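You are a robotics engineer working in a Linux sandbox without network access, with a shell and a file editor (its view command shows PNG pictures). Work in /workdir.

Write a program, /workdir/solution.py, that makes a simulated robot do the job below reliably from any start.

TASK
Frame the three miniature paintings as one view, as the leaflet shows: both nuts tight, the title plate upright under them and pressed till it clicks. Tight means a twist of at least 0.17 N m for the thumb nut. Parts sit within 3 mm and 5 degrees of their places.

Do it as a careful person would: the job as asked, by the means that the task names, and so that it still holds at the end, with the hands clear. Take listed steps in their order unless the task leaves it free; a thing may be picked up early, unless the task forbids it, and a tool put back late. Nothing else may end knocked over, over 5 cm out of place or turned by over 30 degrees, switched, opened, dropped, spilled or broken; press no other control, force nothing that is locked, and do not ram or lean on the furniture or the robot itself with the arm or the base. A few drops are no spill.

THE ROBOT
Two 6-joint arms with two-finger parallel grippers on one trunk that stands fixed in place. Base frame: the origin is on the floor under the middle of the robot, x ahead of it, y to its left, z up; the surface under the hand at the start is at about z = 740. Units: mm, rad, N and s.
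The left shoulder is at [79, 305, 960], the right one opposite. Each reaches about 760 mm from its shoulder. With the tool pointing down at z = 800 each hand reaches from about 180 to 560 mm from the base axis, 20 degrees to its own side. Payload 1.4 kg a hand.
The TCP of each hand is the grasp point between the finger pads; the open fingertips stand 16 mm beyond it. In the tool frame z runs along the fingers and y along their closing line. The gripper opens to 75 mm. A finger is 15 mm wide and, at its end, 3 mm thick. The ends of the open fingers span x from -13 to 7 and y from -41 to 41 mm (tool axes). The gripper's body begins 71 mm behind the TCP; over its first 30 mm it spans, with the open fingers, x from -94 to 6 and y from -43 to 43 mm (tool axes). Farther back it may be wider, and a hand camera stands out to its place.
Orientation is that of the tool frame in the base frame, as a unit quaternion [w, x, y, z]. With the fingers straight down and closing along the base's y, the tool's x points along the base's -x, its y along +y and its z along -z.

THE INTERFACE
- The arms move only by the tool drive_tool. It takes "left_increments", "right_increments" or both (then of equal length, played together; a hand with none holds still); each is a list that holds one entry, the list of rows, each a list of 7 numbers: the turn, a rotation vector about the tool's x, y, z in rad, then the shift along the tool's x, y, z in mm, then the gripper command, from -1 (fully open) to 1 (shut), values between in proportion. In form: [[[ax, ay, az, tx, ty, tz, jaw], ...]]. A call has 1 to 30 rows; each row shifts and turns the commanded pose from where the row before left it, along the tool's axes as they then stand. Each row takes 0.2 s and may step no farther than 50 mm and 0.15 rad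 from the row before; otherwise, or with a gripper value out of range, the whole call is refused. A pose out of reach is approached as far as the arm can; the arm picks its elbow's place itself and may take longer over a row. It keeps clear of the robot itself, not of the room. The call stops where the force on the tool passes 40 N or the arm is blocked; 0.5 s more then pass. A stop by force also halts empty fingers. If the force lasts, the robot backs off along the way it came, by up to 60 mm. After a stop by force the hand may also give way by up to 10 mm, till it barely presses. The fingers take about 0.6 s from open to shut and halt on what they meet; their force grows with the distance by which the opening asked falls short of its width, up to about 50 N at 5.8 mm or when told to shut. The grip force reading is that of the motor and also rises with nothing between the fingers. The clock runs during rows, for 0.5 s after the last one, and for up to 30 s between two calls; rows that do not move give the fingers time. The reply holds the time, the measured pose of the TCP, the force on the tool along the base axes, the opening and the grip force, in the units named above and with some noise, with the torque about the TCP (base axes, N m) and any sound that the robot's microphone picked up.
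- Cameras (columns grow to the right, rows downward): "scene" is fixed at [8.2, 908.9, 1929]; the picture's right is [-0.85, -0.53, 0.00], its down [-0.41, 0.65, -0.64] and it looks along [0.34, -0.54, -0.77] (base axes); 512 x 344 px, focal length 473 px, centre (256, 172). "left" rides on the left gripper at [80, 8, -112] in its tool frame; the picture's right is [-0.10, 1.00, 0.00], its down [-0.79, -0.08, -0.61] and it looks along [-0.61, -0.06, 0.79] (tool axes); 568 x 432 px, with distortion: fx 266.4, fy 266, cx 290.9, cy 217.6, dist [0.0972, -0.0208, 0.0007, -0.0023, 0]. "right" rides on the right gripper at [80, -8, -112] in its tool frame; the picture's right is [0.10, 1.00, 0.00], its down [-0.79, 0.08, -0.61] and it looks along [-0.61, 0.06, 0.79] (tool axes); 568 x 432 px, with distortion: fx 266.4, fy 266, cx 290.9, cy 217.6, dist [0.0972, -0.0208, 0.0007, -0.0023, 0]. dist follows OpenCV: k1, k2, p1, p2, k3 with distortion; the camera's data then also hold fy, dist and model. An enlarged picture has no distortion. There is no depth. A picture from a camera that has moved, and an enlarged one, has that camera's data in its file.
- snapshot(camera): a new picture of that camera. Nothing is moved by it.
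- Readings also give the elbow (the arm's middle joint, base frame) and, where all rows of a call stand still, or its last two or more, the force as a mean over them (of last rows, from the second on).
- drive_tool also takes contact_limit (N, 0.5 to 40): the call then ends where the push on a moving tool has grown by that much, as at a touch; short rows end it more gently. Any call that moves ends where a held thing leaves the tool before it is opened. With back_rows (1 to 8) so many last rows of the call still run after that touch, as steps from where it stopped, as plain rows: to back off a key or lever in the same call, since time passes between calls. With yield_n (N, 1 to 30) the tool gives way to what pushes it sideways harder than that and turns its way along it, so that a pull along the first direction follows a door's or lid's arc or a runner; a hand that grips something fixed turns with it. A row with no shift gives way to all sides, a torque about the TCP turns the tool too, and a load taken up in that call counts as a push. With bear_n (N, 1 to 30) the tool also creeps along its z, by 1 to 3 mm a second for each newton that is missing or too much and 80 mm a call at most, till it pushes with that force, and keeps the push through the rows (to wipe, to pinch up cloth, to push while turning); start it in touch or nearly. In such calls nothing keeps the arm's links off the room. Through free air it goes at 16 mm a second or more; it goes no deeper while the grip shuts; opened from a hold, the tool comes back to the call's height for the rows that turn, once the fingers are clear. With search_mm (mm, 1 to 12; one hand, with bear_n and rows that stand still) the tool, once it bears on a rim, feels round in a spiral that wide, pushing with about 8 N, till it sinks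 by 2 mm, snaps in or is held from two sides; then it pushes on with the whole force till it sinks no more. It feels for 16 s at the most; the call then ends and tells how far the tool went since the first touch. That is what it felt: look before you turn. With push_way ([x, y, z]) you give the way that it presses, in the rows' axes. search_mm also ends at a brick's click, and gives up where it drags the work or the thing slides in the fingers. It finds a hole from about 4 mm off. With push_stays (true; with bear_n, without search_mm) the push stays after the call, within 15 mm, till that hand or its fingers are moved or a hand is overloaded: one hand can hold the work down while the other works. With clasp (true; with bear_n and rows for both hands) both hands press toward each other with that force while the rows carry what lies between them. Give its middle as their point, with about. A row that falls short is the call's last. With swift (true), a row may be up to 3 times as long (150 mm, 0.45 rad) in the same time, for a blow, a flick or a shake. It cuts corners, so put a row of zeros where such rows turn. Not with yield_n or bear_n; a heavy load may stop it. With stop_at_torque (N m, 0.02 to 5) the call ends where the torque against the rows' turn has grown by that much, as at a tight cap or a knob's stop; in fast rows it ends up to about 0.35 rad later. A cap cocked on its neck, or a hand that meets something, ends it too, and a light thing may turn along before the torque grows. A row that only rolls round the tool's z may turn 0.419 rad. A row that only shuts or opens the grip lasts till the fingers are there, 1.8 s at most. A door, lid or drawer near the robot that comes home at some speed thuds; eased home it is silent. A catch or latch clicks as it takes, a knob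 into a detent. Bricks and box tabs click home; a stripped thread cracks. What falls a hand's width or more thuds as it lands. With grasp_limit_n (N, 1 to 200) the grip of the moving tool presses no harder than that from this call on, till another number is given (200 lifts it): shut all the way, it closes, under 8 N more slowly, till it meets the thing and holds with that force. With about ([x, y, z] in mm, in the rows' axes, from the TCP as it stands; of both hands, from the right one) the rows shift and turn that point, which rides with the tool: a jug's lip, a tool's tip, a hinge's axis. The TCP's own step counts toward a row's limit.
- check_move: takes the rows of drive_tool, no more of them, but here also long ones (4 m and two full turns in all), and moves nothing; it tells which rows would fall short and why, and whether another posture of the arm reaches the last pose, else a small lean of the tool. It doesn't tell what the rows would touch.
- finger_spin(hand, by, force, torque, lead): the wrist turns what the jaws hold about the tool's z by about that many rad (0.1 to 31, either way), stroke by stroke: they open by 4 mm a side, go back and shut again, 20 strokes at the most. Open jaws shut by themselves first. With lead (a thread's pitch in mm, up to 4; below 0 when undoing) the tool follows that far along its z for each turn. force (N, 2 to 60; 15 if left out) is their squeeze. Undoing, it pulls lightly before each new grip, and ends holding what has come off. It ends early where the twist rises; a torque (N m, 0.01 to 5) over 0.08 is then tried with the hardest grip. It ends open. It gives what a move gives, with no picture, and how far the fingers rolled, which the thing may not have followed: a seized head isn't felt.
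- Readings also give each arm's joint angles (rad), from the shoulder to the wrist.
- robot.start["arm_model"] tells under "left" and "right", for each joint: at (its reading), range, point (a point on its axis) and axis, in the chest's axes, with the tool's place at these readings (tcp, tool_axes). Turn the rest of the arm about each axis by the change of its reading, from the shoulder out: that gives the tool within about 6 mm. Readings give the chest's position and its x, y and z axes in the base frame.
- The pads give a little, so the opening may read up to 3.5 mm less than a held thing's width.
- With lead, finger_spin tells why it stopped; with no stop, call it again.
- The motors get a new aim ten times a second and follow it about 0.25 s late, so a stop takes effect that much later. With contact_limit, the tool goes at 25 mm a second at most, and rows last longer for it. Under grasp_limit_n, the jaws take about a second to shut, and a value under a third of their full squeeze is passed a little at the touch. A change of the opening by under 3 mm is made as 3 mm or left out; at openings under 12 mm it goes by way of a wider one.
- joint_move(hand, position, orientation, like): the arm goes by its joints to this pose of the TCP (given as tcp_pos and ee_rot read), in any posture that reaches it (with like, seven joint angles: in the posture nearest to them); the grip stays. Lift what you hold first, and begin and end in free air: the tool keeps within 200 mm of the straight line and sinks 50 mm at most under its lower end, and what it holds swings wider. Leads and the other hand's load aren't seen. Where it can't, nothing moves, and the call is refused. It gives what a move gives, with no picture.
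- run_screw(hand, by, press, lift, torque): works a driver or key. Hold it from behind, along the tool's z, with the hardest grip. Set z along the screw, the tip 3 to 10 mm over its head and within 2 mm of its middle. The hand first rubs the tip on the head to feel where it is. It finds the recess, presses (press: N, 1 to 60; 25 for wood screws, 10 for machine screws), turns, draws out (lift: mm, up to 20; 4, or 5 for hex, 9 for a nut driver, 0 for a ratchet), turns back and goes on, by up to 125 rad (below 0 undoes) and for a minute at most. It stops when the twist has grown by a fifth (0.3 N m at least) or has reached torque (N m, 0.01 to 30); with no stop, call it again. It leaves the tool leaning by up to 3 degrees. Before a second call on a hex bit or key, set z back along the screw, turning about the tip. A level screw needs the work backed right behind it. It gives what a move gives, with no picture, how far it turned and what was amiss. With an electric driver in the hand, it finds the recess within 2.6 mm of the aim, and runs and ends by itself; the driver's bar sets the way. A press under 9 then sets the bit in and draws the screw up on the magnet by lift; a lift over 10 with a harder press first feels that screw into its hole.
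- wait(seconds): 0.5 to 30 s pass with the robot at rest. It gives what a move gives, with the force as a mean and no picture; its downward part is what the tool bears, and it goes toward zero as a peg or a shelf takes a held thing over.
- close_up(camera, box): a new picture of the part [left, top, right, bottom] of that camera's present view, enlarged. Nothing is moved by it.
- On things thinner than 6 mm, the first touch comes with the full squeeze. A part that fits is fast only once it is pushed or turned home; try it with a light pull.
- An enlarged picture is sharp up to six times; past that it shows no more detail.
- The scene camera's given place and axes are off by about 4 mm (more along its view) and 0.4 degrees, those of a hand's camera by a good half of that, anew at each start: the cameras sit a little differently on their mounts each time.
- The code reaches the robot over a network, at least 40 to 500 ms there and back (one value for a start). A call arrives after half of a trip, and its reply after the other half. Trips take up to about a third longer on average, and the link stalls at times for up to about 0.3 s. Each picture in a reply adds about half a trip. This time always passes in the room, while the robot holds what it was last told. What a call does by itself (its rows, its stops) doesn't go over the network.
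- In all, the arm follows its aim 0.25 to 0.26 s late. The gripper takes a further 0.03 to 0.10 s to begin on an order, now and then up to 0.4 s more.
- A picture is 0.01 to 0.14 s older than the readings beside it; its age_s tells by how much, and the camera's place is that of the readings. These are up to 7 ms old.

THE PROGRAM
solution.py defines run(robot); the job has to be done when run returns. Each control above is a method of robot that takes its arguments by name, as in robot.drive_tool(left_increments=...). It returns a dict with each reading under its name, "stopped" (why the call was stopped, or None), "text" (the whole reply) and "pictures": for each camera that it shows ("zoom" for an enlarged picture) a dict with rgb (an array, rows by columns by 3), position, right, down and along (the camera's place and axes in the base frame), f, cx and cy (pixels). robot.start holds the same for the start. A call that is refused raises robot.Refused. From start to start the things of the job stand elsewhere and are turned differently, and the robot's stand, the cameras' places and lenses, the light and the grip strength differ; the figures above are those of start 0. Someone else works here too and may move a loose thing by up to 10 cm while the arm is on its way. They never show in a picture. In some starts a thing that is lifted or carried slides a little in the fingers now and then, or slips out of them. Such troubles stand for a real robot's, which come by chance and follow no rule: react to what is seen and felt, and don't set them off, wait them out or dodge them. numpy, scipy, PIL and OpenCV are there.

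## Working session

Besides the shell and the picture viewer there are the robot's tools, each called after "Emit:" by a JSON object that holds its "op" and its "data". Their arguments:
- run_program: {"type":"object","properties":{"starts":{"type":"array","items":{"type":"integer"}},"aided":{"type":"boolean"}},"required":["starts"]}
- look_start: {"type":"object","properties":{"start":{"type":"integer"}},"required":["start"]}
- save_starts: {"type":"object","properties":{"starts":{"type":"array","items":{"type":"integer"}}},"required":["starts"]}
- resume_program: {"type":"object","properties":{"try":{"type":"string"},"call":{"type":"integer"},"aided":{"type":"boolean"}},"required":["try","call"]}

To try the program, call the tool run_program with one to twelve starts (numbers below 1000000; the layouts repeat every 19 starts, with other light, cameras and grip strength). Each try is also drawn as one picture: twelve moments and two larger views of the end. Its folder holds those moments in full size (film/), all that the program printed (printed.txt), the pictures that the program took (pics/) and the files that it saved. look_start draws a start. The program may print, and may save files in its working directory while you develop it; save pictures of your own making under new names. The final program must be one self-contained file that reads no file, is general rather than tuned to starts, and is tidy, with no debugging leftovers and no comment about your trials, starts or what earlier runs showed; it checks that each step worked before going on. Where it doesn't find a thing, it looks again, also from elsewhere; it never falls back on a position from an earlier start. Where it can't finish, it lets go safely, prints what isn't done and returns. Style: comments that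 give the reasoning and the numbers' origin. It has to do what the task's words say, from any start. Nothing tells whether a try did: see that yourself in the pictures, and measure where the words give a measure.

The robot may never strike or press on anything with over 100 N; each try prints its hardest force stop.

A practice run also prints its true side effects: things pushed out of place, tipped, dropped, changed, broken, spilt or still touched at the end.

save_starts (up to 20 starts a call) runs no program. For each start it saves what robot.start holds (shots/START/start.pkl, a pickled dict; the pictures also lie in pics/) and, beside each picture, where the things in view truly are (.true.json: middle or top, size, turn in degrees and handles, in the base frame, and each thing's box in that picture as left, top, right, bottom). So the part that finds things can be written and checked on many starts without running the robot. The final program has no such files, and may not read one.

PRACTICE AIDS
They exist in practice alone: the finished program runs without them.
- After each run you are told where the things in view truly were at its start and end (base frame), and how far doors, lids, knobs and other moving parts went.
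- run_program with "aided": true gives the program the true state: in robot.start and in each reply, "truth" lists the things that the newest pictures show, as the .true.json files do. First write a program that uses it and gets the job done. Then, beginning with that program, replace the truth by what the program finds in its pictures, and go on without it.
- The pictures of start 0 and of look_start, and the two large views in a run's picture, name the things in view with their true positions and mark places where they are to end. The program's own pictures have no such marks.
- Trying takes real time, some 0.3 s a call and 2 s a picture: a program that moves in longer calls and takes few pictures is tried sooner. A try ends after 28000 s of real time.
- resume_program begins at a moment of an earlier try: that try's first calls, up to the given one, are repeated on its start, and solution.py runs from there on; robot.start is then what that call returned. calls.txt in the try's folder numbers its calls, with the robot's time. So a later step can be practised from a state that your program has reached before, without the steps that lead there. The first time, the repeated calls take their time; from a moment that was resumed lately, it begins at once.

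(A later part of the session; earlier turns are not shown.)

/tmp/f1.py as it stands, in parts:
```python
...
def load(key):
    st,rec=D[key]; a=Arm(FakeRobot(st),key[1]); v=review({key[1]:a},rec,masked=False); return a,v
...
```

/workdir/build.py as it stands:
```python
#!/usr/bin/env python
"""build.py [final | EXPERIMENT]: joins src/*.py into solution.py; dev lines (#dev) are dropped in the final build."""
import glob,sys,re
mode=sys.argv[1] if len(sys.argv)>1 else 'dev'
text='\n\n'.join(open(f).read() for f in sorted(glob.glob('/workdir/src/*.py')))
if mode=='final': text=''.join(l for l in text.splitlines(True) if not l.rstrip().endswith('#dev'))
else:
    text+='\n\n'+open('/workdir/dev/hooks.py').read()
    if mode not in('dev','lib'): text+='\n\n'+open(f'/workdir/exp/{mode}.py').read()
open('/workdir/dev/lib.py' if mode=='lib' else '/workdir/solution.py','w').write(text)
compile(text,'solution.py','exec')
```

```bash
cd /workdir; rm -rf bak/src_047; cp -r src bak/src_047; ./build.py final; ./py dev/lint.py; cp solution.py bak/solution_047.py; diff bak/solution_044.py solution.py; awk 'length>130' solution.py | wc -l
```

```text
unused local place force_torques
unused local side finger_hulls
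unused local to_camera view
unused local marks follow
unused local both_ways all_things
unused local seat all_things
unused local motif motif_match
unused local offsets locate
unused local random guesses
unused local step guesses
unused local spread guesses
unused local fitted how_it_lies
unused local alike how_it_lies
unused local inner hand_points
unused local outer hand_points
unused local spins final_grasps
unused local wanted plan
unused local row hooks
unused local frame sight
unused local cost press
unused globals ['INK', 'run']
attrs never stored ['CELL', 'bite', 'cant', 'entry', 'final', 'final_spots', 'floor', 'grasp', 'open', 'play', 'roll', 'spins', 'spots', 'taking', 'to']
attrs never read ['__init__']
long lines []
558c558,559
< REST = Shape([box(0, 0, (70, 40), 0, 4.3, 'wood', 0.5), box(0, 0, (54, 10.8), 4.3, 16, 'wood', 0.5)])
---
> REST_FOOT = 4.3
> REST = Shape([box(0, 0, (70, 40), 0, REST_FOOT, 'wood', 0.5), box(0, 0, (54, 10.8), REST_FOOT, 16, 'wood', 0.5)])
593c594
< # (y from the pad's face outward).
---
> # (y from the pad's face outward). The first list is the room that it takes, the second its very outline.
594a596
> FINGER_OUTLINE = FINGER[:2] + [(-11, -34.5, 7, 2.1, 7.9), (-40, -61.5, 7, 4.2, 20)]
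597c599
< def finger_hulls(opening):
---
> def finger_hulls(opening, sections=FINGER):
599c601
<     return [np.array([(x, side * (opening / 2 + y), z) for z, back, front, inner, outer in FINGER[k:k + 2]
---
>     return [np.array([(x, side * (opening / 2 + y), z) for z, back, front, inner, outer in sections[k:k + 2]
601c603,611
<             for k in range(len(FINGER) - 1) for side in (-1, 1)]
---
>             for k in range(len(sections) - 1) for side in (-1, 1)]
> 
> 
> def finger_shape(opening):
>     """The fingers as their camera sees them. Of all the sections, only the tip has a rim that shows."""
>     shape = Shape([Solid(hull, 'finger') for hull in finger_hulls(opening, FINGER_OUTLINE)])
>     z = shape.edges[:, :2, 2]
>     shape.edges = shape.edges[(z[:, 0] != z[:, 1]) | (z.min(1) > 0)]
>     return shape
707c717,718
<         fingers, tool = Shape([Solid(h, 'finger') for h in finger_hulls(view.opening)[:4]]), self.tool_at(view.q)
---
>         fingers, tool = finger_shape(view.opening), self.tool_at(view.q)
>         shifts = np.pad(np.stack(grid(*[np.arange(-10, 11.0)] * 3), -1), ((0, 0), (0, 3)))  # four times the spread
709c720
<                 for guess in search(view, fingers, tool, planar(9, 0.5), keep=2, blur=3)]
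---
>                 for guess in search(view, fingers, tool, shifts, keep=3, blur=3)]
1915a1927,1937
>     @staticmethod
>     def feel_rest(arm, pose):
>         """Sets the open fingertips on the foot of the plate's rest. Returns how much higher that is than was thought:
>         so far from the board, sight and readings may be off by the plate's whole thickness."""
>         foot = shift(z=REST_FOOT - PLATE_GRIP.floor) @ pose
>         arm.glide(shift(z=-5) @ foot, speed=4)
>         arm.push(shift(z=arm.height(foot)) @ foot, 1.5)
>         rise = arm.height(foot)
>         arm.relax()
>         return rise if rise < 7 else 0  # else a finger stands on the plate
> 
1924c1946,1950
<         arm.glide(pose, speed=6)
---
>         if thing.shape is PLATE_ON_REST:
>             rise = shift(z=self.feel_rest(arm, thing.pose @ move.grasp))
>             thing.pose, pose = rise @ thing.pose, rise @ pose
>         else:
>             arm.glide(pose, speed=6)
2426c2452
<         for _ in range(7):
---
>         for _ in range(10):
0
```

Emit:
{"op": "run_program", "data": {"starts": [1012,1013,1014,1015,1016,1017,1018,1019,1020,1021,1022,1023]}}

```text
start 1012: the program ran to its end; ended at 1251 s after 650 calls; force stops 0; side effects: none; picture: runs/047_start1012/film.png
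truly, at the start (base frame, mm): miniature painting middle [426.0, 232.0, 748.0], turned 179.0 degrees; miniature painting middle [400.0, -374.0, 748.0], turned -107.0 degrees; miniature painting middle [359.0, 361.0, 748.0], turned -173.0 degrees; marked long frame rail middle [765.0, -482.0, 750.0], turned -32.0 degrees; long frame rail middle [721.0, 393.0, 750.0], turned 176.0 degrees; short frame rail middle [521.0, 164.0, 750.0], turned -175.0 degrees; short frame rail middle [439.0, -289.0, 750.0], turned -10.0 degrees; thumb nut middle [750.0, 340.0, 747.0], turned 74.0 degrees; thumb nut middle [540.0, 329.0, 747.0], turned -103.0 degrees; title plate middle [507.0, -393.0, 755.0], turned -97.0 degrees; plate rest middle [507.0, -393.0, 748.0], turned -97.0 degrees; backing board middle [530.0, -100.0, 767.0], turned -90.0 degrees
truly, at the end (base frame, mm): miniature painting middle [530.0, -24.0, 763.0], turned -90.0 degrees; miniature painting middle [530.0, -100.0, 763.0], turned -90.0 degrees; miniature painting middle [529.0, -176.0, 763.0], turned -90.0 degrees; marked long frame rail middle [476.0, -100.0, 765.0], turned 90.0 degrees; long frame rail middle [584.0, -100.0, 765.0], turned 90.0 degrees; short frame rail middle [530.0, 40.0, 765.0], turned 180.0 degrees; short frame rail middle [529.0, -240.0, 765.0], turned 0.0 degrees; thumb nut middle [531.0, 40.0, 782.0], turned 82.0 degrees; thumb nut middle [529.0, -240.0, 782.0], turned 111.0 degrees; title plate middle [476.0, -100.0, 774.0], turned -90.0 degrees; plate rest middle [500.0, -392.0, 748.0], turned -97.0 degrees
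Done.

start 1013: the program ran to its end; ended at 1034 s after 514 calls; force stops 0; side effects: none; picture: runs/047_start1013/film.png
truly, at the start (base frame, mm): miniature painting middle [297.0, 70.0, 748.0], turned 145.0 degrees; miniature painting middle [250.0, -362.0, 748.0], turned 68.0 degrees; miniature painting middle [612.0, 150.0, 748.0], turned 4.0 degrees; marked long frame rail middle [528.0, -493.0, 750.0], turned 87.0 degrees; long frame rail middle [694.0, 397.0, 750.0], turned -99.0 degrees; short frame rail middle [577.0, 326.0, 750.0], turned -80.0 degrees; short frame rail middle [617.0, -408.0, 750.0], turned -108.0 degrees; thumb nut middle [299.0, 359.0, 747.0], turned -127.0 degrees; thumb nut middle [339.0, 239.0, 747.0], turned -166.0 degrees; title plate middle [469.0, -352.0, 755.0], turned -94.0 degrees; backing board middle [480.0, -50.0, 767.0], turned -90.0 degrees; plate rest middle [469.0, -352.0, 748.0], turned -94.0 degrees
truly, at the end (base frame, mm): miniature painting middle [481.0, 26.0, 763.0], turned -90.0 degrees; miniature painting middle [481.0, -49.0, 763.0], turned -91.0 degrees; marked long frame rail middle [427.0, -50.0, 765.0], turned -90.0 degrees; long frame rail middle [535.0, -49.0, 765.0], turned 90.0 degrees; short frame rail middle [481.0, 91.0, 765.0], turned 0.0 degrees; thumb nut middle [481.0, 91.0, 782.0], turned -133.0 degrees; thumb nut middle [480.0, -189.0, 782.0], turned -129.0 degrees; title plate middle [427.0, -50.0, 774.0], turned -89.0 degrees; plate rest middle [465.0, -352.0, 748.0], turned -94.0 degrees
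Done.

start 1014: the program ran to its end; ended at 1138 s after 551 calls; force stops 0; side effects: none; picture: runs/047_start1014/film.png
truly, at the start (base frame, mm): miniature painting middle [341.0, -60.0, 748.0], turned -127.0 degrees; miniature painting middle [337.0, -261.0, 748.0], turned -37.0 degrees; miniature painting middle [383.0, 50.0, 748.0], turned -148.0 degrees; marked long frame rail middle [598.0, -677.0, 750.0], turned -62.0 degrees; long frame rail middle [679.0, 174.0, 750.0], turned 64.0 degrees; short frame rail middle [322.0, 144.0, 750.0], turned -5.0 degrees; short frame rail middle [531.0, -462.0, 750.0], turned 5.0 degrees; thumb nut middle [627.0, -79.0, 747.0], turned 29.0 degrees; thumb nut middle [515.0, 102.0, 747.0], turned -77.0 degrees; title plate middle [312.0, -541.0, 755.0], turned -74.0 degrees; backing board middle [480.0, -200.0, 767.0], turned -90.0 degrees
truly, at the end (base frame, mm): miniature painting middle [480.0, -124.0, 763.0], turned -90.0 degrees; miniature painting middle [480.0, -200.0, 763.0], turned -91.0 degrees; miniature painting middle [479.0, -276.0, 763.0], turned -90.0 degrees; marked long frame rail middle [426.0, -200.0, 765.0], turned 90.0 degrees; long frame rail middle [534.0, -200.0, 765.0], turned -90.0 degrees; short frame rail middle [481.0, -60.0, 765.0], turned 0.0 degrees; short frame rail middle [479.0, -340.0, 765.0], turned 0.0 degrees; thumb nut middle [479.0, -340.0, 782.0], turned 67.0 degrees; thumb nut middle [480.0, -60.0, 782.0], turned -23.0 degrees; title plate middle [426.0, -200.0, 774.0], turned -91.0 degrees; plate rest middle [311.0, -537.0, 748.0], turned -74.0 degrees
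Done.

start 1015: the program ran to its end; ended at 1229 s after 593 calls; force stops 0; side effects: none; picture: runs/047_start1015/film.png
truly, at the start (base frame, mm): miniature painting middle [348.0, -10.0, 748.0], turned 94.0 degrees; miniature painting middle [351.0, -269.0, 748.0], turned -65.0 degrees; miniature painting middle [498.0, 444.0, 748.0], turned -86.0 degrees; marked long frame rail middle [669.0, -456.0, 750.0], turned -95.0 degrees; long frame rail middle [635.0, 344.0, 750.0], turned 99.0 degrees; short frame rail middle [766.0, 260.0, 750.0], turned -107.0 degrees; short frame rail middle [566.0, -373.0, 750.0], turned -97.0 degrees; thumb nut middle [559.0, 236.0, 747.0], turned -118.0 degrees; thumb nut middle [407.0, 358.0, 747.0], turned 2.0 degrees; title plate middle [487.0, -431.0, 755.0], turned -68.0 degrees; plate rest middle [487.0, -431.0, 748.0], turned -68.0 degrees
truly, at the end (base frame, mm): miniature painting middle [530.0, 26.0, 763.0], turned -90.0 degrees; miniature painting middle [530.0, -50.0, 763.0], turned -90.0 degrees; miniature painting middle [530.0, -126.0, 763.0], turned -90.0 degrees; marked long frame rail middle [476.0, -50.0, 765.0], turned 90.0 degrees; long frame rail middle [584.0, -50.0, 765.0], turned 90.0 degrees; short frame rail middle [530.0, 90.0, 765.0], turned 180.0 degrees; short frame rail middle [530.0, -190.0, 765.0], turned 0.0 degrees; thumb nut middle [530.0, 90.0, 782.0], turned 46.0 degrees; title plate middle [476.0, -50.0, 774.0], turned -90.0 degrees; plate rest middle [486.0, -431.0, 748.0], turned -68.0 degrees
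Done.

start 1016: the program ran to its end; ended at 1538 s after 696 calls; force stops 0; side effects: none; picture: runs/047_start1016/film.png
truly, at the start (base frame, mm): miniature painting middle [400.0, 322.0, 748.0], turned -42.0 degrees; miniature painting middle [455.0, -509.0, 748.0], turned 11.0 degrees; miniature painting middle [589.0, 366.0, 748.0], turned -114.0 degrees; marked long frame rail middle [680.0, -460.0, 750.0], turned -93.0 degrees; long frame rail middle [792.0, 241.0, 750.0], turned -147.0 degrees; short frame rail middle [355.0, -114.0, 750.0], turned -104.0 degrees; short frame rail middle [564.0, -380.0, 750.0], turned 78.0 degrees; thumb nut middle [530.0, 270.0, 747.0], turned -20.0 degrees; thumb nut middle [476.0, 151.0, 747.0], turned 4.0 degrees; title plate middle [467.0, -351.0, 755.0], turned -123.0 degrees; plate rest middle [467.0, -351.0, 748.0], turned -123.0 degrees; backing board middle [530.0, -100.0, 767.0], turned -90.0 degrees
truly, at the end (base frame, mm): miniature painting middle [531.0, -25.0, 763.0], turned -90.0 degrees; miniature painting middle [530.0, -101.0, 763.0], turned -90.0 degrees; miniature painting middle [530.0, -177.0, 763.0], turned -90.0 degrees; marked long frame rail middle [476.0, -100.0, 765.0], turned 90.0 degrees; long frame rail middle [584.0, -101.0, 765.0], turned -90.0 degrees; short frame rail middle [531.0, 40.0, 765.0], turned 0.0 degrees; short frame rail middle [530.0, -241.0, 765.0], turned 0.0 degrees; thumb nut middle [530.0, 40.0, 782.0], turned -30.0 degrees; thumb nut middle [530.0, -240.0, 782.0], turned 37.0 degrees; title plate middle [476.0, -100.0, 774.0], turned -89.0 degrees; plate rest middle [462.0, -350.0, 748.0], turned -123.0 degrees
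Done.

start 1017: the program ran to its end; ended at 1033 s after 520 calls; force stops 0; side effects: none; picture: runs/047_start1017/film.png
truly, at the start (base frame, mm): miniature painting middle [512.0, 320.0, 748.0], turned 44.0 degrees; miniature painting middle [350.0, -286.0, 748.0], turned 121.0 degrees; miniature painting middle [526.0, 169.0, 748.0], turned -25.0 degrees; marked long frame rail middle [596.0, -544.0, 750.0], turned 162.0 degrees; long frame rail middle [612.0, 56.0, 750.0], turned 92.0 degrees; short frame rail middle [413.0, 440.0, 750.0], turned -62.0 degrees; short frame rail middle [651.0, -308.0, 750.0], turned 69.0 degrees; thumb nut middle [504.0, 438.0, 747.0], turned 81.0 degrees; title plate middle [452.0, -303.0, 755.0], turned -90.0 degrees; backing board middle [480.0, -50.0, 767.0], turned -90.0 degrees; plate rest middle [452.0, -303.0, 748.0], turned -90.0 degrees
truly, at the end (base frame, mm): miniature painting middle [480.0, 26.0, 763.0], turned -90.0 degrees; miniature painting middle [480.0, -51.0, 763.0], turned -90.0 degrees; miniature painting middle [480.0, -126.0, 763.0], turned -91.0 degrees; marked long frame rail middle [426.0, -50.0, 765.0], turned -90.0 degrees; long frame rail middle [534.0, -50.0, 765.0], turned 90.0 degrees; short frame rail middle [480.0, 90.0, 765.0], turned 0.0 degrees; short frame rail middle [479.0, -190.0, 765.0], turned 0.0 degrees; thumb nut middle [479.0, -190.0, 782.0], turned -19.0 degrees; thumb nut middle [480.0, 90.0, 782.0], turned -147.0 degrees; title plate middle [426.0, -50.0, 774.0], turned -90.0 degrees; plate rest middle [449.0, -303.0, 748.0], turned -91.0 degrees
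Setback: the right nut slipped out.
Done.

start 1018: the program ran to its end; ended at 1214 s after 577 calls; force stops 0; side effects: none; picture: runs/047_start1018/film.png
truly, at the start (base frame, mm): miniature painting middle [410.0, 359.0, 748.0], turned -61.0 degrees; miniature painting middle [580.0, -600.0, 748.0], turned 160.0 degrees; miniature painting middle [330.0, 252.0, 748.0], turned -89.0 degrees; marked long frame rail middle [698.0, -541.0, 750.0], turned -105.0 degrees; long frame rail middle [579.0, 211.0, 750.0], turned -90.0 degrees; short frame rail middle [303.0, 88.0, 750.0], turned 147.0 degrees; short frame rail middle [512.0, -424.0, 750.0], turned 67.0 degrees; thumb nut middle [530.0, 252.0, 747.0], turned -21.0 degrees; thumb nut middle [692.0, 131.0, 747.0], turned -174.0 degrees; title plate middle [336.0, -430.0, 755.0], turned -118.0 degrees; plate rest middle [336.0, -430.0, 748.0], turned -118.0 degrees; backing board middle [480.0, -150.0, 767.0], turned -90.0 degrees
truly, at the end (base frame, mm): miniature painting middle [480.0, -74.0, 763.0], turned -90.0 degrees; miniature painting middle [480.0, -150.0, 763.0], turned -90.0 degrees; miniature painting middle [480.0, -227.0, 763.0], turned -90.0 degrees; marked long frame rail middle [426.0, -151.0, 765.0], turned 90.0 degrees; long frame rail middle [534.0, -150.0, 765.0], turned -90.0 degrees; short frame rail middle [480.0, -10.0, 765.0], turned 0.0 degrees; short frame rail middle [479.0, -290.0, 765.0], turned 0.0 degrees; thumb nut middle [481.0, -10.0, 782.0], turned -15.0 degrees; thumb nut middle [480.0, -290.0, 782.0], turned 169.0 degrees; title plate middle [426.0, -151.0, 774.0], turned -90.0 degrees; plate rest middle [333.0, -429.0, 748.0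], turned -118.0 degrees
Done.

start 1019: the program ran to its end; ended at 1193 s after 617 calls; force stops 0; side effects: none; picture: runs/047_start1019/film.png
truly, at the start (base frame, mm): miniature painting middle [361.0, 202.0, 748.0], turned 139.0 degrees; miniature painting middle [376.0, -240.0, 748.0], turned -46.0 degrees; miniature painting middle [515.0, 79.0, 748.0], turned 87.0 degrees; marked long frame rail middle [730.0, -525.0, 750.0], turned -121.0 degrees; long frame rail middle [756.0, 268.0, 750.0], turned 113.0 degrees; short frame rail middle [603.0, 245.0, 750.0], turned 163.0 degrees; short frame rail middle [545.0, -405.0, 750.0], turned 88.0 degrees; thumb nut middle [511.0, 331.0, 747.0], turned 50.0 degrees; thumb nut middle [413.0, 345.0, 747.0], turned -32.0 degrees; title plate middle [537.0, -527.0, 755.0], turned -128.0 degrees; backing board middle [530.0, -150.0, 767.0], turned -90.0 degrees
truly, at the end (base frame, mm): miniature painting middle [530.0, -75.0, 763.0], turned -90.0 degrees; miniature painting middle [530.0, -151.0, 763.0], turned -90.0 degrees; miniature painting middle [529.0, -227.0, 763.0], turned -90.0 degrees; marked long frame rail middle [475.0, -150.0, 765.0], turned -90.0 degrees; long frame rail middle [584.0, -151.0, 765.0], turned 90.0 degrees; short frame rail middle [530.0, -11.0, 765.0], turned 180.0 degrees; short frame rail middle [529.0, -291.0, 765.0], turned -180.0 degrees; thumb nut middle [530.0, -10.0, 782.0], turned -104.0 degrees; title plate middle [475.0, -150.0, 774.0], turned -91.0 degrees; plate rest middle [536.0, -525.0, 748.0], turned -128.0 degrees
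Done.

start 1020: the program ran to its end; ended at 940 s after 518 calls; force stops 0; side effects: none; picture: runs/047_start1020/film.png
truly, at the start (base frame, mm): miniature painting middle [487.0, 291.0, 748.0], turned -164.0 degrees; miniature painting middle [280.0, -267.0, 748.0], turned -52.0 degrees; miniature painting middle [229.0, 33.0, 748.0], turned -125.0 degrees; marked long frame rail middle [553.0, -666.0, 750.0], turned -78.0 degrees; long frame rail middle [586.0, 124.0, 750.0], turned -85.0 degrees; short frame rail middle [514.0, 74.0, 750.0], turned -84.0 degrees; short frame rail middle [289.0, -550.0, 750.0], turned -120.0 degrees; thumb nut middle [348.0, -154.0, 747.0], turned 23.0 degrees; thumb nut middle [384.0, 24.0, 747.0], turned -121.0 degrees; title plate middle [427.0, -492.0, 755.0], turned -93.0 degrees; backing board middle [480.0, -200.0, 767.0], turned -90.0 degrees; plate rest middle [427.0, -492.0, 748.0], turned -93.0 degrees
truly, at the end (base frame, mm): miniature painting middle [480.0, -124.0, 763.0], turned -90.0 degrees; miniature painting middle [480.0, -200.0, 763.0], turned -91.0 degrees; miniature painting middle [480.0, -276.0, 763.0], turned -91.0 degrees; marked long frame rail middle [426.0, -199.0, 765.0], turned 90.0 degrees; long frame rail middle [534.0, -200.0, 765.0], turned -90.0 degrees; short frame rail middle [480.0, -60.0, 765.0], turned 0.0 degrees; short frame rail middle [480.0, -340.0, 765.0], turned 0.0 degrees; thumb nut middle [479.0, -340.0, 782.0], turned 18.0 degrees; title plate middle [426.0, -199.0, 774.0], turned -90.0 degrees; plate rest middle [425.0, -491.0, 748.0], turned -93.0 degrees
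Done.

start 1021: the program ran to its end; ended at 1029 s after 543 calls; force stops 0; side effects: none; picture: runs/047_start1021/film.png
truly, at the start (base frame, mm): miniature painting middle [568.0, 374.0, 748.0], turned 163.0 degrees; miniature painting middle [517.0, -219.0, 748.0], turned -153.0 degrees; miniature painting middle [380.0, -80.0, 748.0], turned -151.0 degrees; marked long frame rail middle [702.0, -407.0, 750.0], turned 84.0 degrees; long frame rail middle [713.0, 401.0, 750.0], turned 121.0 degrees; short frame rail middle [674.0, 3.0, 750.0], turned 87.0 degrees; short frame rail middle [328.0, -254.0, 750.0], turned 70.0 degrees; thumb nut middle [388.0, 169.0, 747.0], turned -34.0 degrees; thumb nut middle [536.0, 236.0, 747.0], turned 33.0 degrees; title plate middle [488.0, -317.0, 755.0], turned -107.0 degrees; plate rest middle [488.0, -317.0, 748.0], turned -107.0 degrees; backing board middle [530.0, 0.0, 767.0], turned -90.0 degrees
truly, at the end (base frame, mm): miniature painting middle [531.0, 76.0, 763.0], turned -90.0 degrees; miniature painting middle [530.0, 0.0, 763.0], turned -90.0 degrees; miniature painting middle [529.0, -77.0, 763.0], turned -90.0 degrees; marked long frame rail middle [476.0, 0.0, 765.0], turned -90.0 degrees; long frame rail middle [584.0, 0.0, 765.0], turned 90.0 degrees; short frame rail middle [531.0, 140.0, 765.0], turned 0.0 degrees; short frame rail middle [530.0, -140.0, 765.0], turned -1.0 degrees; thumb nut middle [529.0, -140.0, 782.0], turned 6.0 degrees; thumb nut middle [531.0, 140.0, 782.0], turned -162.0 degrees; title plate middle [476.0, 0.0, 774.0], turned -90.0 degrees; plate rest middle [483.0, -316.0, 748.0], turned -108.0 degrees
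Done.

start 1022: the program ran to its end; ended at 1201 s after 644 calls; force stops 0; side effects: none; picture: runs/047_start1022/film.png
truly, at the start (base frame, mm): miniature painting middle [373.0, 78.0, 748.0], turned -53.0 degrees; miniature painting middle [518.0, -558.0, 748.0], turned -18.0 degrees; miniature painting middle [360.0, 210.0, 748.0], turned 71.0 degrees; marked long frame rail middle [596.0, -537.0, 750.0], turned -90.0 degrees; long frame rail middle [527.0, 268.0, 750.0], turned 90.0 degrees; short frame rail middle [250.0, 11.0, 750.0], turned -136.0 degrees; short frame rail middle [296.0, -461.0, 750.0], turned 146.0 degrees; thumb nut middle [461.0, 32.0, 747.0], turned -99.0 degrees; thumb nut middle [474.0, 211.0, 747.0], turned -16.0 degrees; title plate middle [473.0, -446.0, 755.0], turned -95.0 degrees; plate rest middle [473.0, -446.0, 748.0], turned -95.0 degrees; backing board middle [480.0, -200.0, 767.0], turned -90.0 degrees
truly, at the end (base frame, mm): miniature painting middle [480.0, -125.0, 763.0], turned -90.0 degrees; miniature painting middle [480.0, -200.0, 763.0], turned -91.0 degrees; miniature painting middle [480.0, -276.0, 763.0], turned -91.0 degrees; marked long frame rail middle [426.0, -200.0, 765.0], turned 90.0 degrees; long frame rail middle [534.0, -201.0, 765.0], turned 90.0 degrees; short frame rail middle [480.0, -60.0, 765.0], turned 0.0 degrees; short frame rail middle [479.0, -340.0, 765.0], turned 180.0 degrees; thumb nut middle [479.0, -340.0, 782.0], turned -159.0 degrees; thumb nut middle [480.0, -60.0, 782.0], turned 37.0 degrees; title plate middle [426.0, -200.0, 774.0], turned -90.0 degrees; plate rest middle [470.0, -446.0, 748.0], turned -95.0 degrees
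Done.

start 1023: the program ran to its end; ended at 1062 s after 559 calls; force stops 0; side effects: none; picture: runs/047_start1023/film.png
truly, at the start (base frame, mm): miniature painting middle [358.0, 162.0, 748.0], turned -121.0 degrees; miniature painting middle [383.0, -380.0, 748.0], turned 141.0 degrees; miniature painting middle [282.0, -40.0, 748.0], turned -125.0 degrees; marked long frame rail middle [590.0, -590.0, 750.0], turned -86.0 degrees; long frame rail middle [699.0, 207.0, 750.0], turned -80.0 degrees; short frame rail middle [462.0, 105.0, 750.0], turned -54.0 degrees; short frame rail middle [310.0, -265.0, 750.0], turned -90.0 degrees; thumb nut middle [464.0, 221.0, 747.0], turned -92.0 degrees; thumb nut middle [562.0, 200.0, 747.0], turned 173.0 degrees; title plate middle [482.0, -412.0, 755.0], turned -99.0 degrees; backing board middle [480.0, -150.0, 767.0], turned -90.0 degrees; plate rest middle [482.0, -412.0, 748.0], turned -99.0 degrees; leaflet middle [733.0, -187.0, 873.0], turned -99.0 degrees
truly, at the end (base frame, mm): miniature painting middle [480.0, -74.0, 763.0], turned -90.0 degrees; miniature painting middle [480.0, -150.0, 763.0], turned -90.0 degrees; marked long frame rail middle [425.0, -150.0, 765.0], turned 90.0 degrees; long frame rail middle [534.0, -150.0, 765.0], turned -90.0 degrees; short frame rail middle [480.0, -10.0, 765.0], turned 0.0 degrees; short frame rail middle [479.0, -290.0, 765.0], turned 180.0 degrees; thumb nut middle [480.0, -10.0, 782.0], turned -52.0 degrees; title plate middle [425.0, -150.0, 774.0], turned -90.0 degrees; plate rest middle [477.0, -411.0, 748.0], turned -99.0 degrees
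Done.
```

```bash
cd /workdir; cmp solution.py bak/solution_047.py && echo same; ls runs/047_start1013 runs/047_start1013/film; ls runs/047_start1013/pics | tail -5; cat runs/047_start101[2-9]/printed.txt runs/047_start102*/printed.txt | sort | uniq -c; tail -5 runs/047_start1013/calls.txt | cut -c1-400; ./py -c "
import cv2; print(cv2.imread('runs/047_start1013/film.png').shape)"
```

```text
same
runs/047_start1013:
calls.txt
film
film.png
pics
printed.txt
solution.py

runs/047_start1013/film:
00_0s.png
01_35s.png
02_65s.png
03_120s.png
04_182s.png
05_263s.png
06_330s.png
07_460s.png
08_638s.png
09_831s.png
10_924s.png
11_1034s.png
547_right.png
550_right.json
550_right.png
552_right.json
552_right.png
     12 Done.
      1 Setback: the right nut slipped out.
510 1023.7 s drive_tool
511 1025.2 s drive_tool
512 1027.1 s drive_tool
513 1028.2 s drive_tool
514 1033.5 s drive_tool
(1000, 1280, 3)
```

View /workdir/runs/047_start1013/film.png

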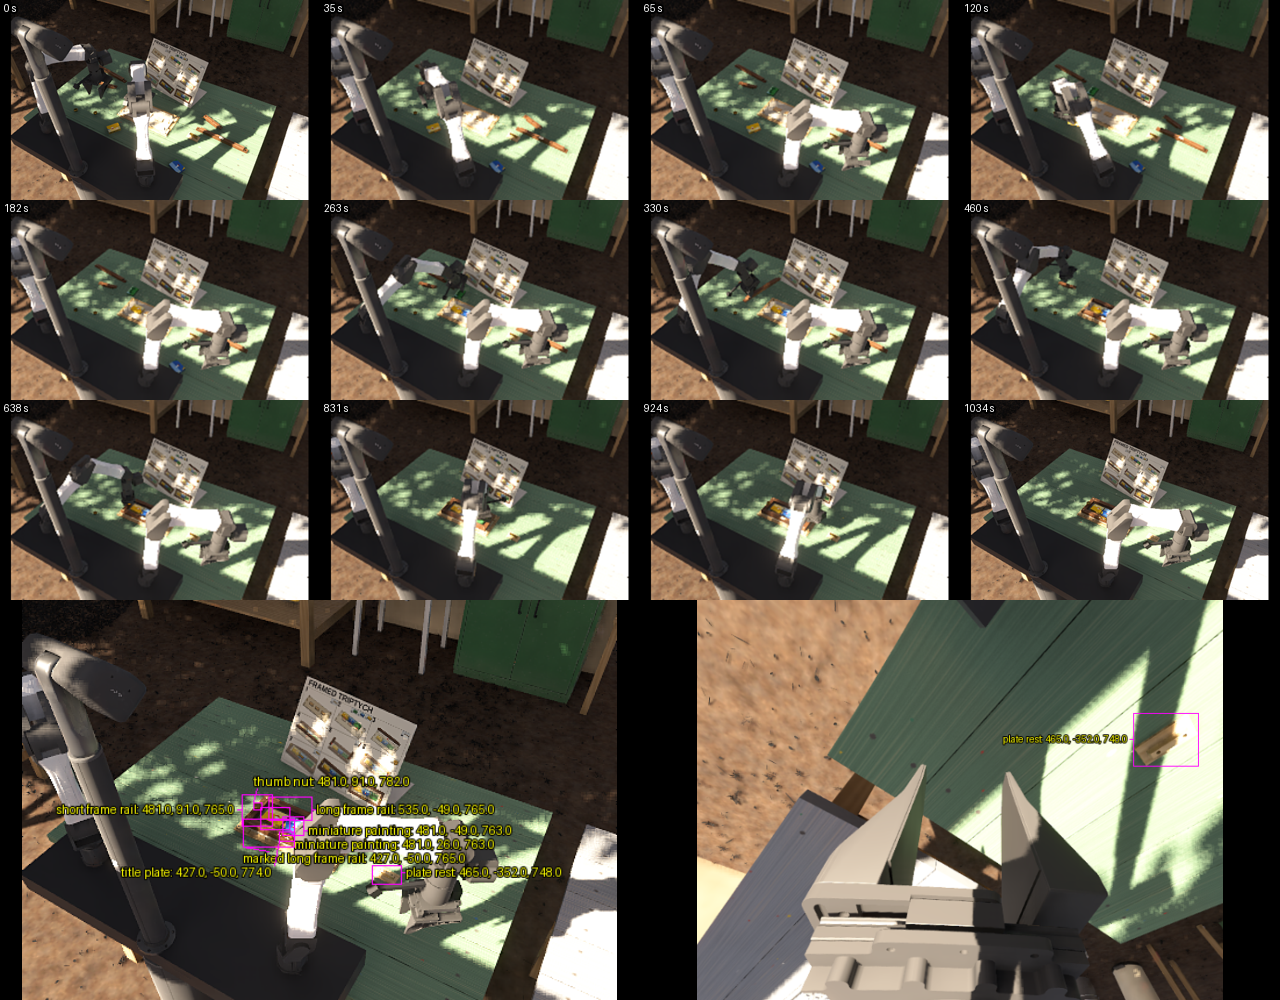

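```bash
cd /workdir; cat > /tmp/end.py <<'E'
import cv2,glob,numpy as np,os
ims=[]
for s in range(1012,1024):
    f=sorted(p for p in glob.glob(f'/workdir/runs/047_start{s}/pics/*.png') if 'zoom' not in p)[-1]
    im=cv2.imread(f); im=cv2.resize(im,(568,432)); cv2.putText(im,f'{s} {os.path.basename(f)}',(4,424),0,.6,(0,255,255),2); ims.append(im)
cv2.imwrite('/tmp/m.png',np.vstack([np.hstack(ims[i:i+3]) for i in (0,3)]))
cv2.imwrite('/tmp/m2.png',np.vstack([np.hstack(ims[i:i+3]) for i in (6,9)]))
E
./py /tmp/end.py
```

```text
(no output)
```

View /tmp/m.png

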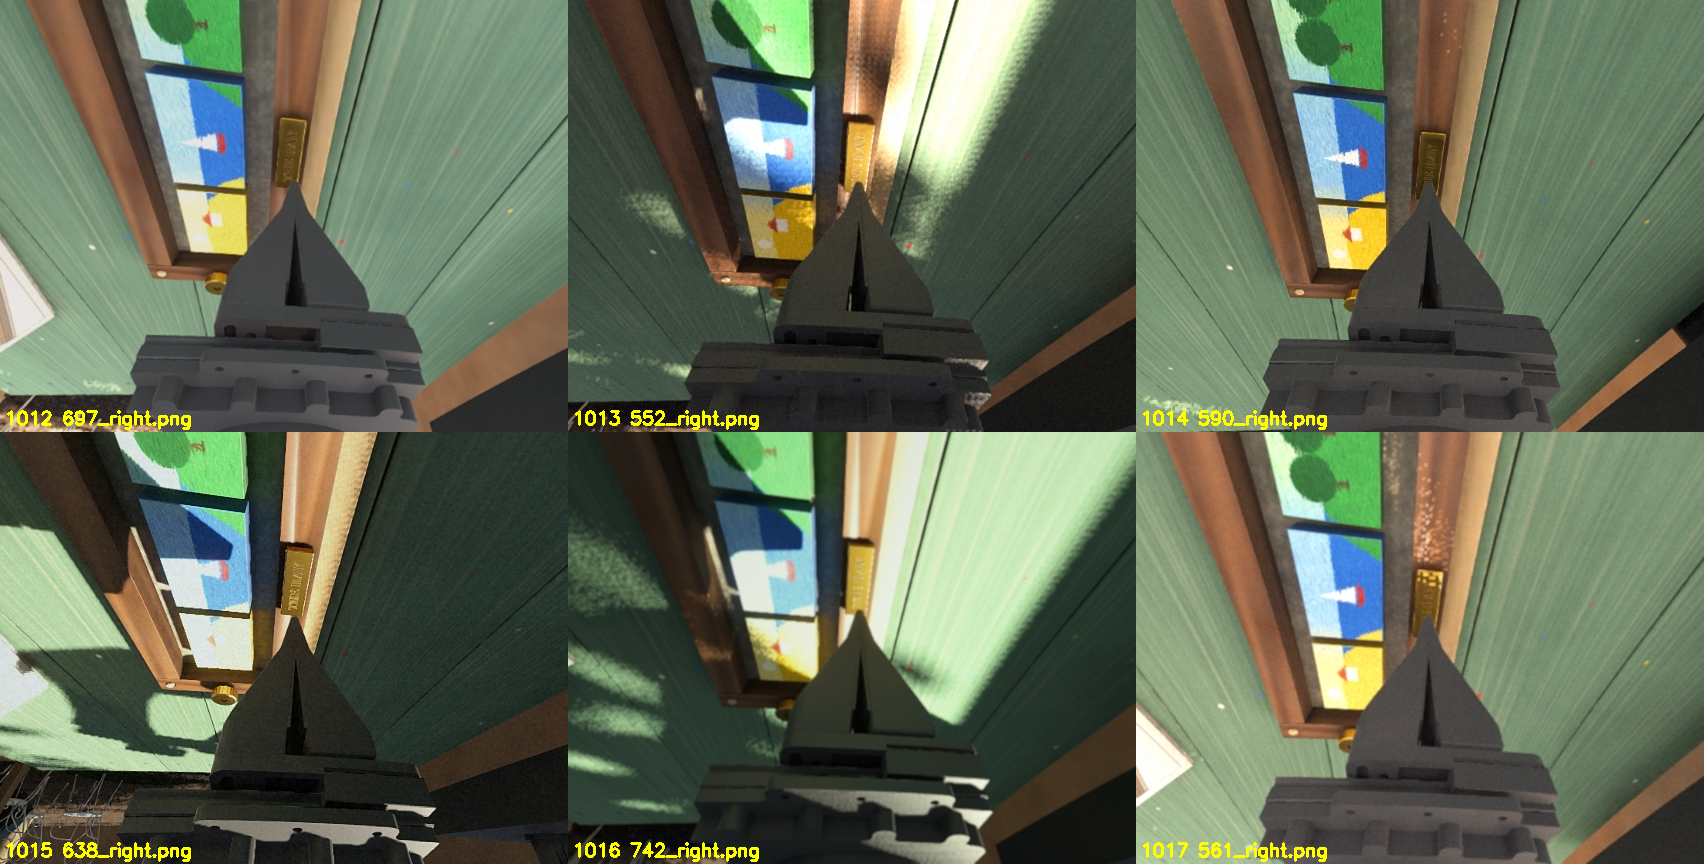

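View /tmp/m2.png

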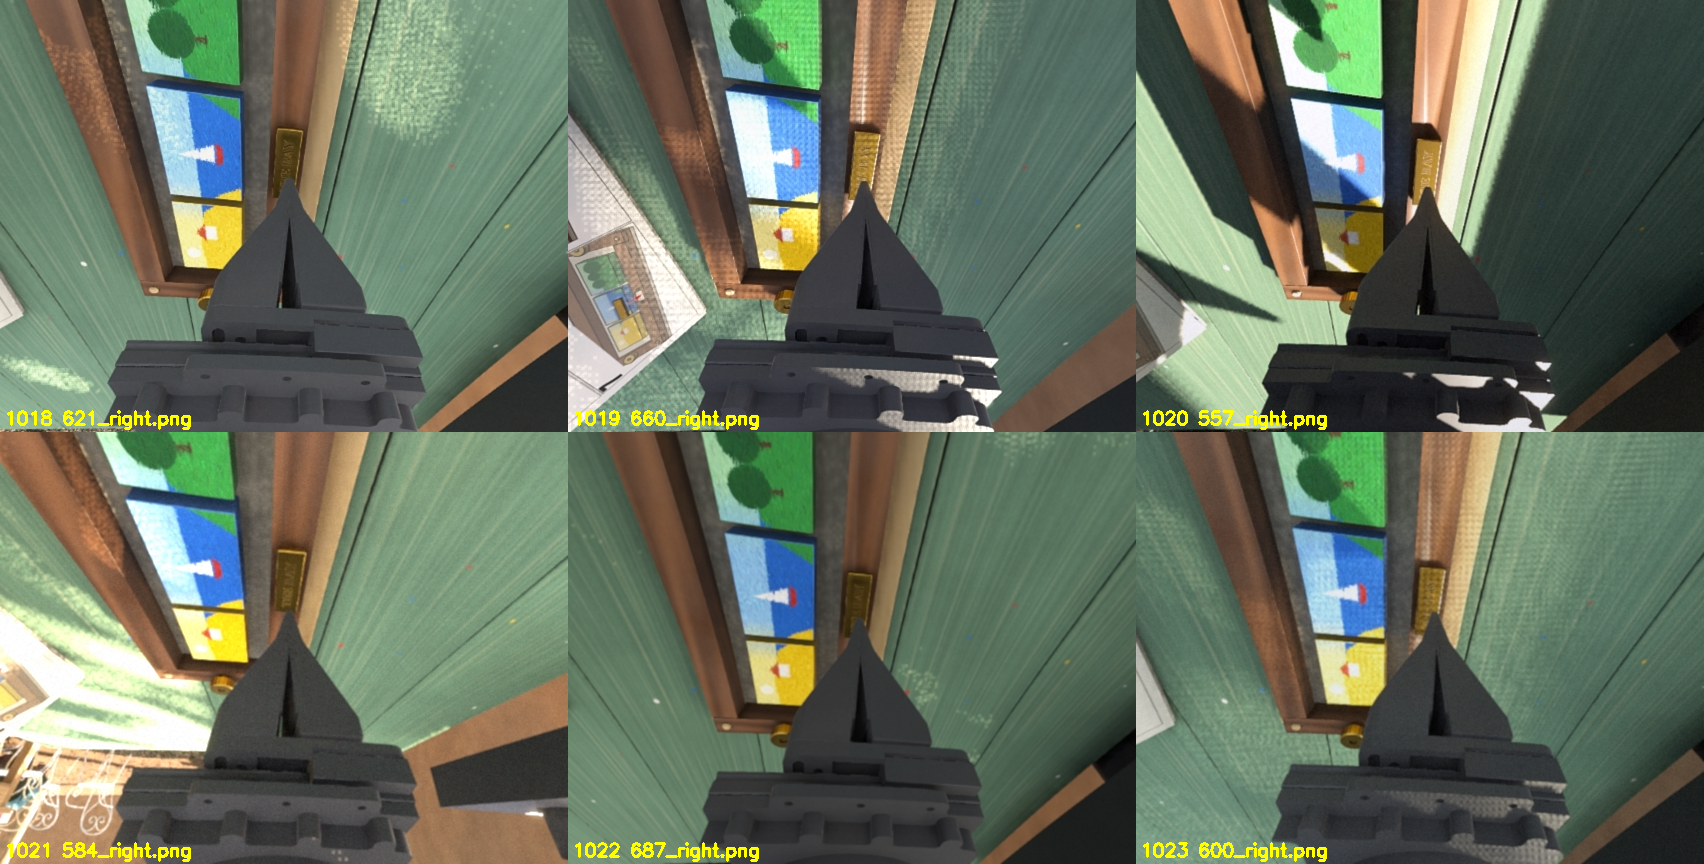

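```bash
cd /workdir; cat > /tmp/nuts.py <<'E'
import cv2,glob,numpy as np,os,json
want={1013:(480,-189,782),1015:(530,-190,782),1019:(529,-291,782),1020:(480,-60,782),1023:(479,-290,782),1017:(479,-190,782)}
ims=[]
for s,p in want.items():
    best=None
    for f in sorted(glob.glob(f'/workdir/runs/047_start{s}/pics/*.json')):
        j=json.load(open(f))
        if 'zoom' in f or 'scene' in f or 'position' not in j: continue
        d=np.array(p)-j['position']; z=d@j['along']
        if z<40 or np.linalg.norm(d)>230: continue
        u=j['cx']+j['f']*(d@j['right'])/z; v=j['cy']+j['f']*(d@j['down'])/z
        if 150<u<420 and 30<v<290: best=(f,u,v)
    f,u,v=best; im=cv2.imread(f.replace('.json','.png'))
    A=np.array([[2.5,0,284-2.5*u],[0,2.5,216-2.5*v]]); im=cv2.warpAffine(im,A,(568,432),flags=cv2.INTER_CUBIC)
    cv2.putText(im,f'{s} {os.path.basename(f)}',(4,424),0,.6,(0,255,255),2); ims.append(im)
cv2.imwrite('/tmp/m.png',np.vstack([np.hstack(ims[i:i+3]) for i in (0,3)]))
E
./py /tmp/nuts.py; grep -n "#dev\|say(\|start [0-9]\|trial" solution.py | head; sed -n 1,30p solution.py; tail -14 solution.py
```

```text
"""Frames three miniature paintings as one view: paintings, rails, thumb nuts and title plate, in the leaflet's order.

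The arms are soft and their readings are degrees off, while the parts fit to a millimetre. So each arm learns its own
errors from its camera's views of the board, and before a part is put in, both its seat and the way it lies in the
fingers are measured in pictures. Every step is checked by sight, feel or sound; after a setback the part is looked
for anew and the step is tried again.
"""
import itertools
import re
from collections import namedtuple

import cv2
import numpy as np
from scipy.spatial import ConvexHull
from scipy.spatial.transform import Rotation

# Units are mm, rad, N and s. Poses are 4x4 matrices; most helpers take stacks of them too.

DEG = np.pi / 180
GOLDEN_ANGLE = 137.5 * DEG  # its multiples never bunch up
UP = np.array([0.0, 0.0, 1.0])
DOWN = np.diag([-1.0, 1.0, -1.0, 1.0])  # the tool pointing down and closing along y


def shift(x=0.0, y=0.0, z=0.0):
    x, y, z = np.broadcast_arrays(x, y, z)
    T = np.tile(np.eye(4), x.shape + (1, 1))
    T[..., 0, 3], T[..., 1, 3], T[..., 2, 3] = x, y, z
    return T

        return [(self.put_in, name) for name in names] + fastening


def run(robot):
    job = Job(robot)
    to_do = job.steps()
    trouble = job.persist(job.survey)
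    while to_do and not trouble:
        step, name = to_do[0]
        trouble = job.persist(step, job.things[name])
        to_do = to_do if trouble else to_do[1:]
    if job.persist(job.withdraw):
        print('The hands could not be taken clear.')
    print('Not done: %s (%s).' % (', '.join(name for _, name in to_do), trouble) if to_do else 'Done.')
```

View /tmp/m.png

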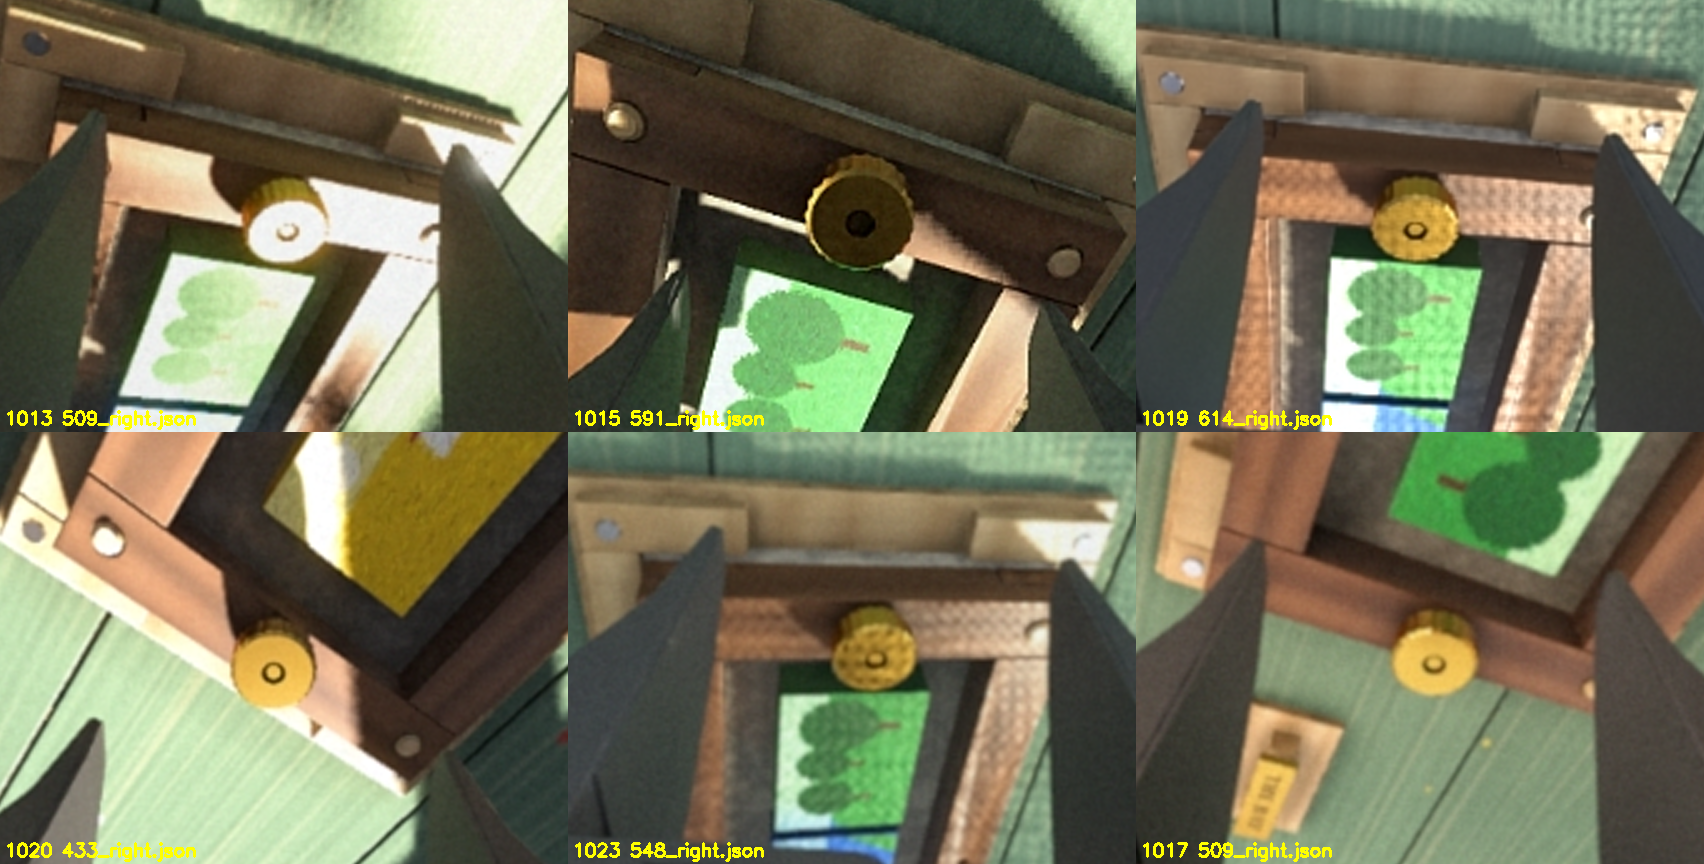

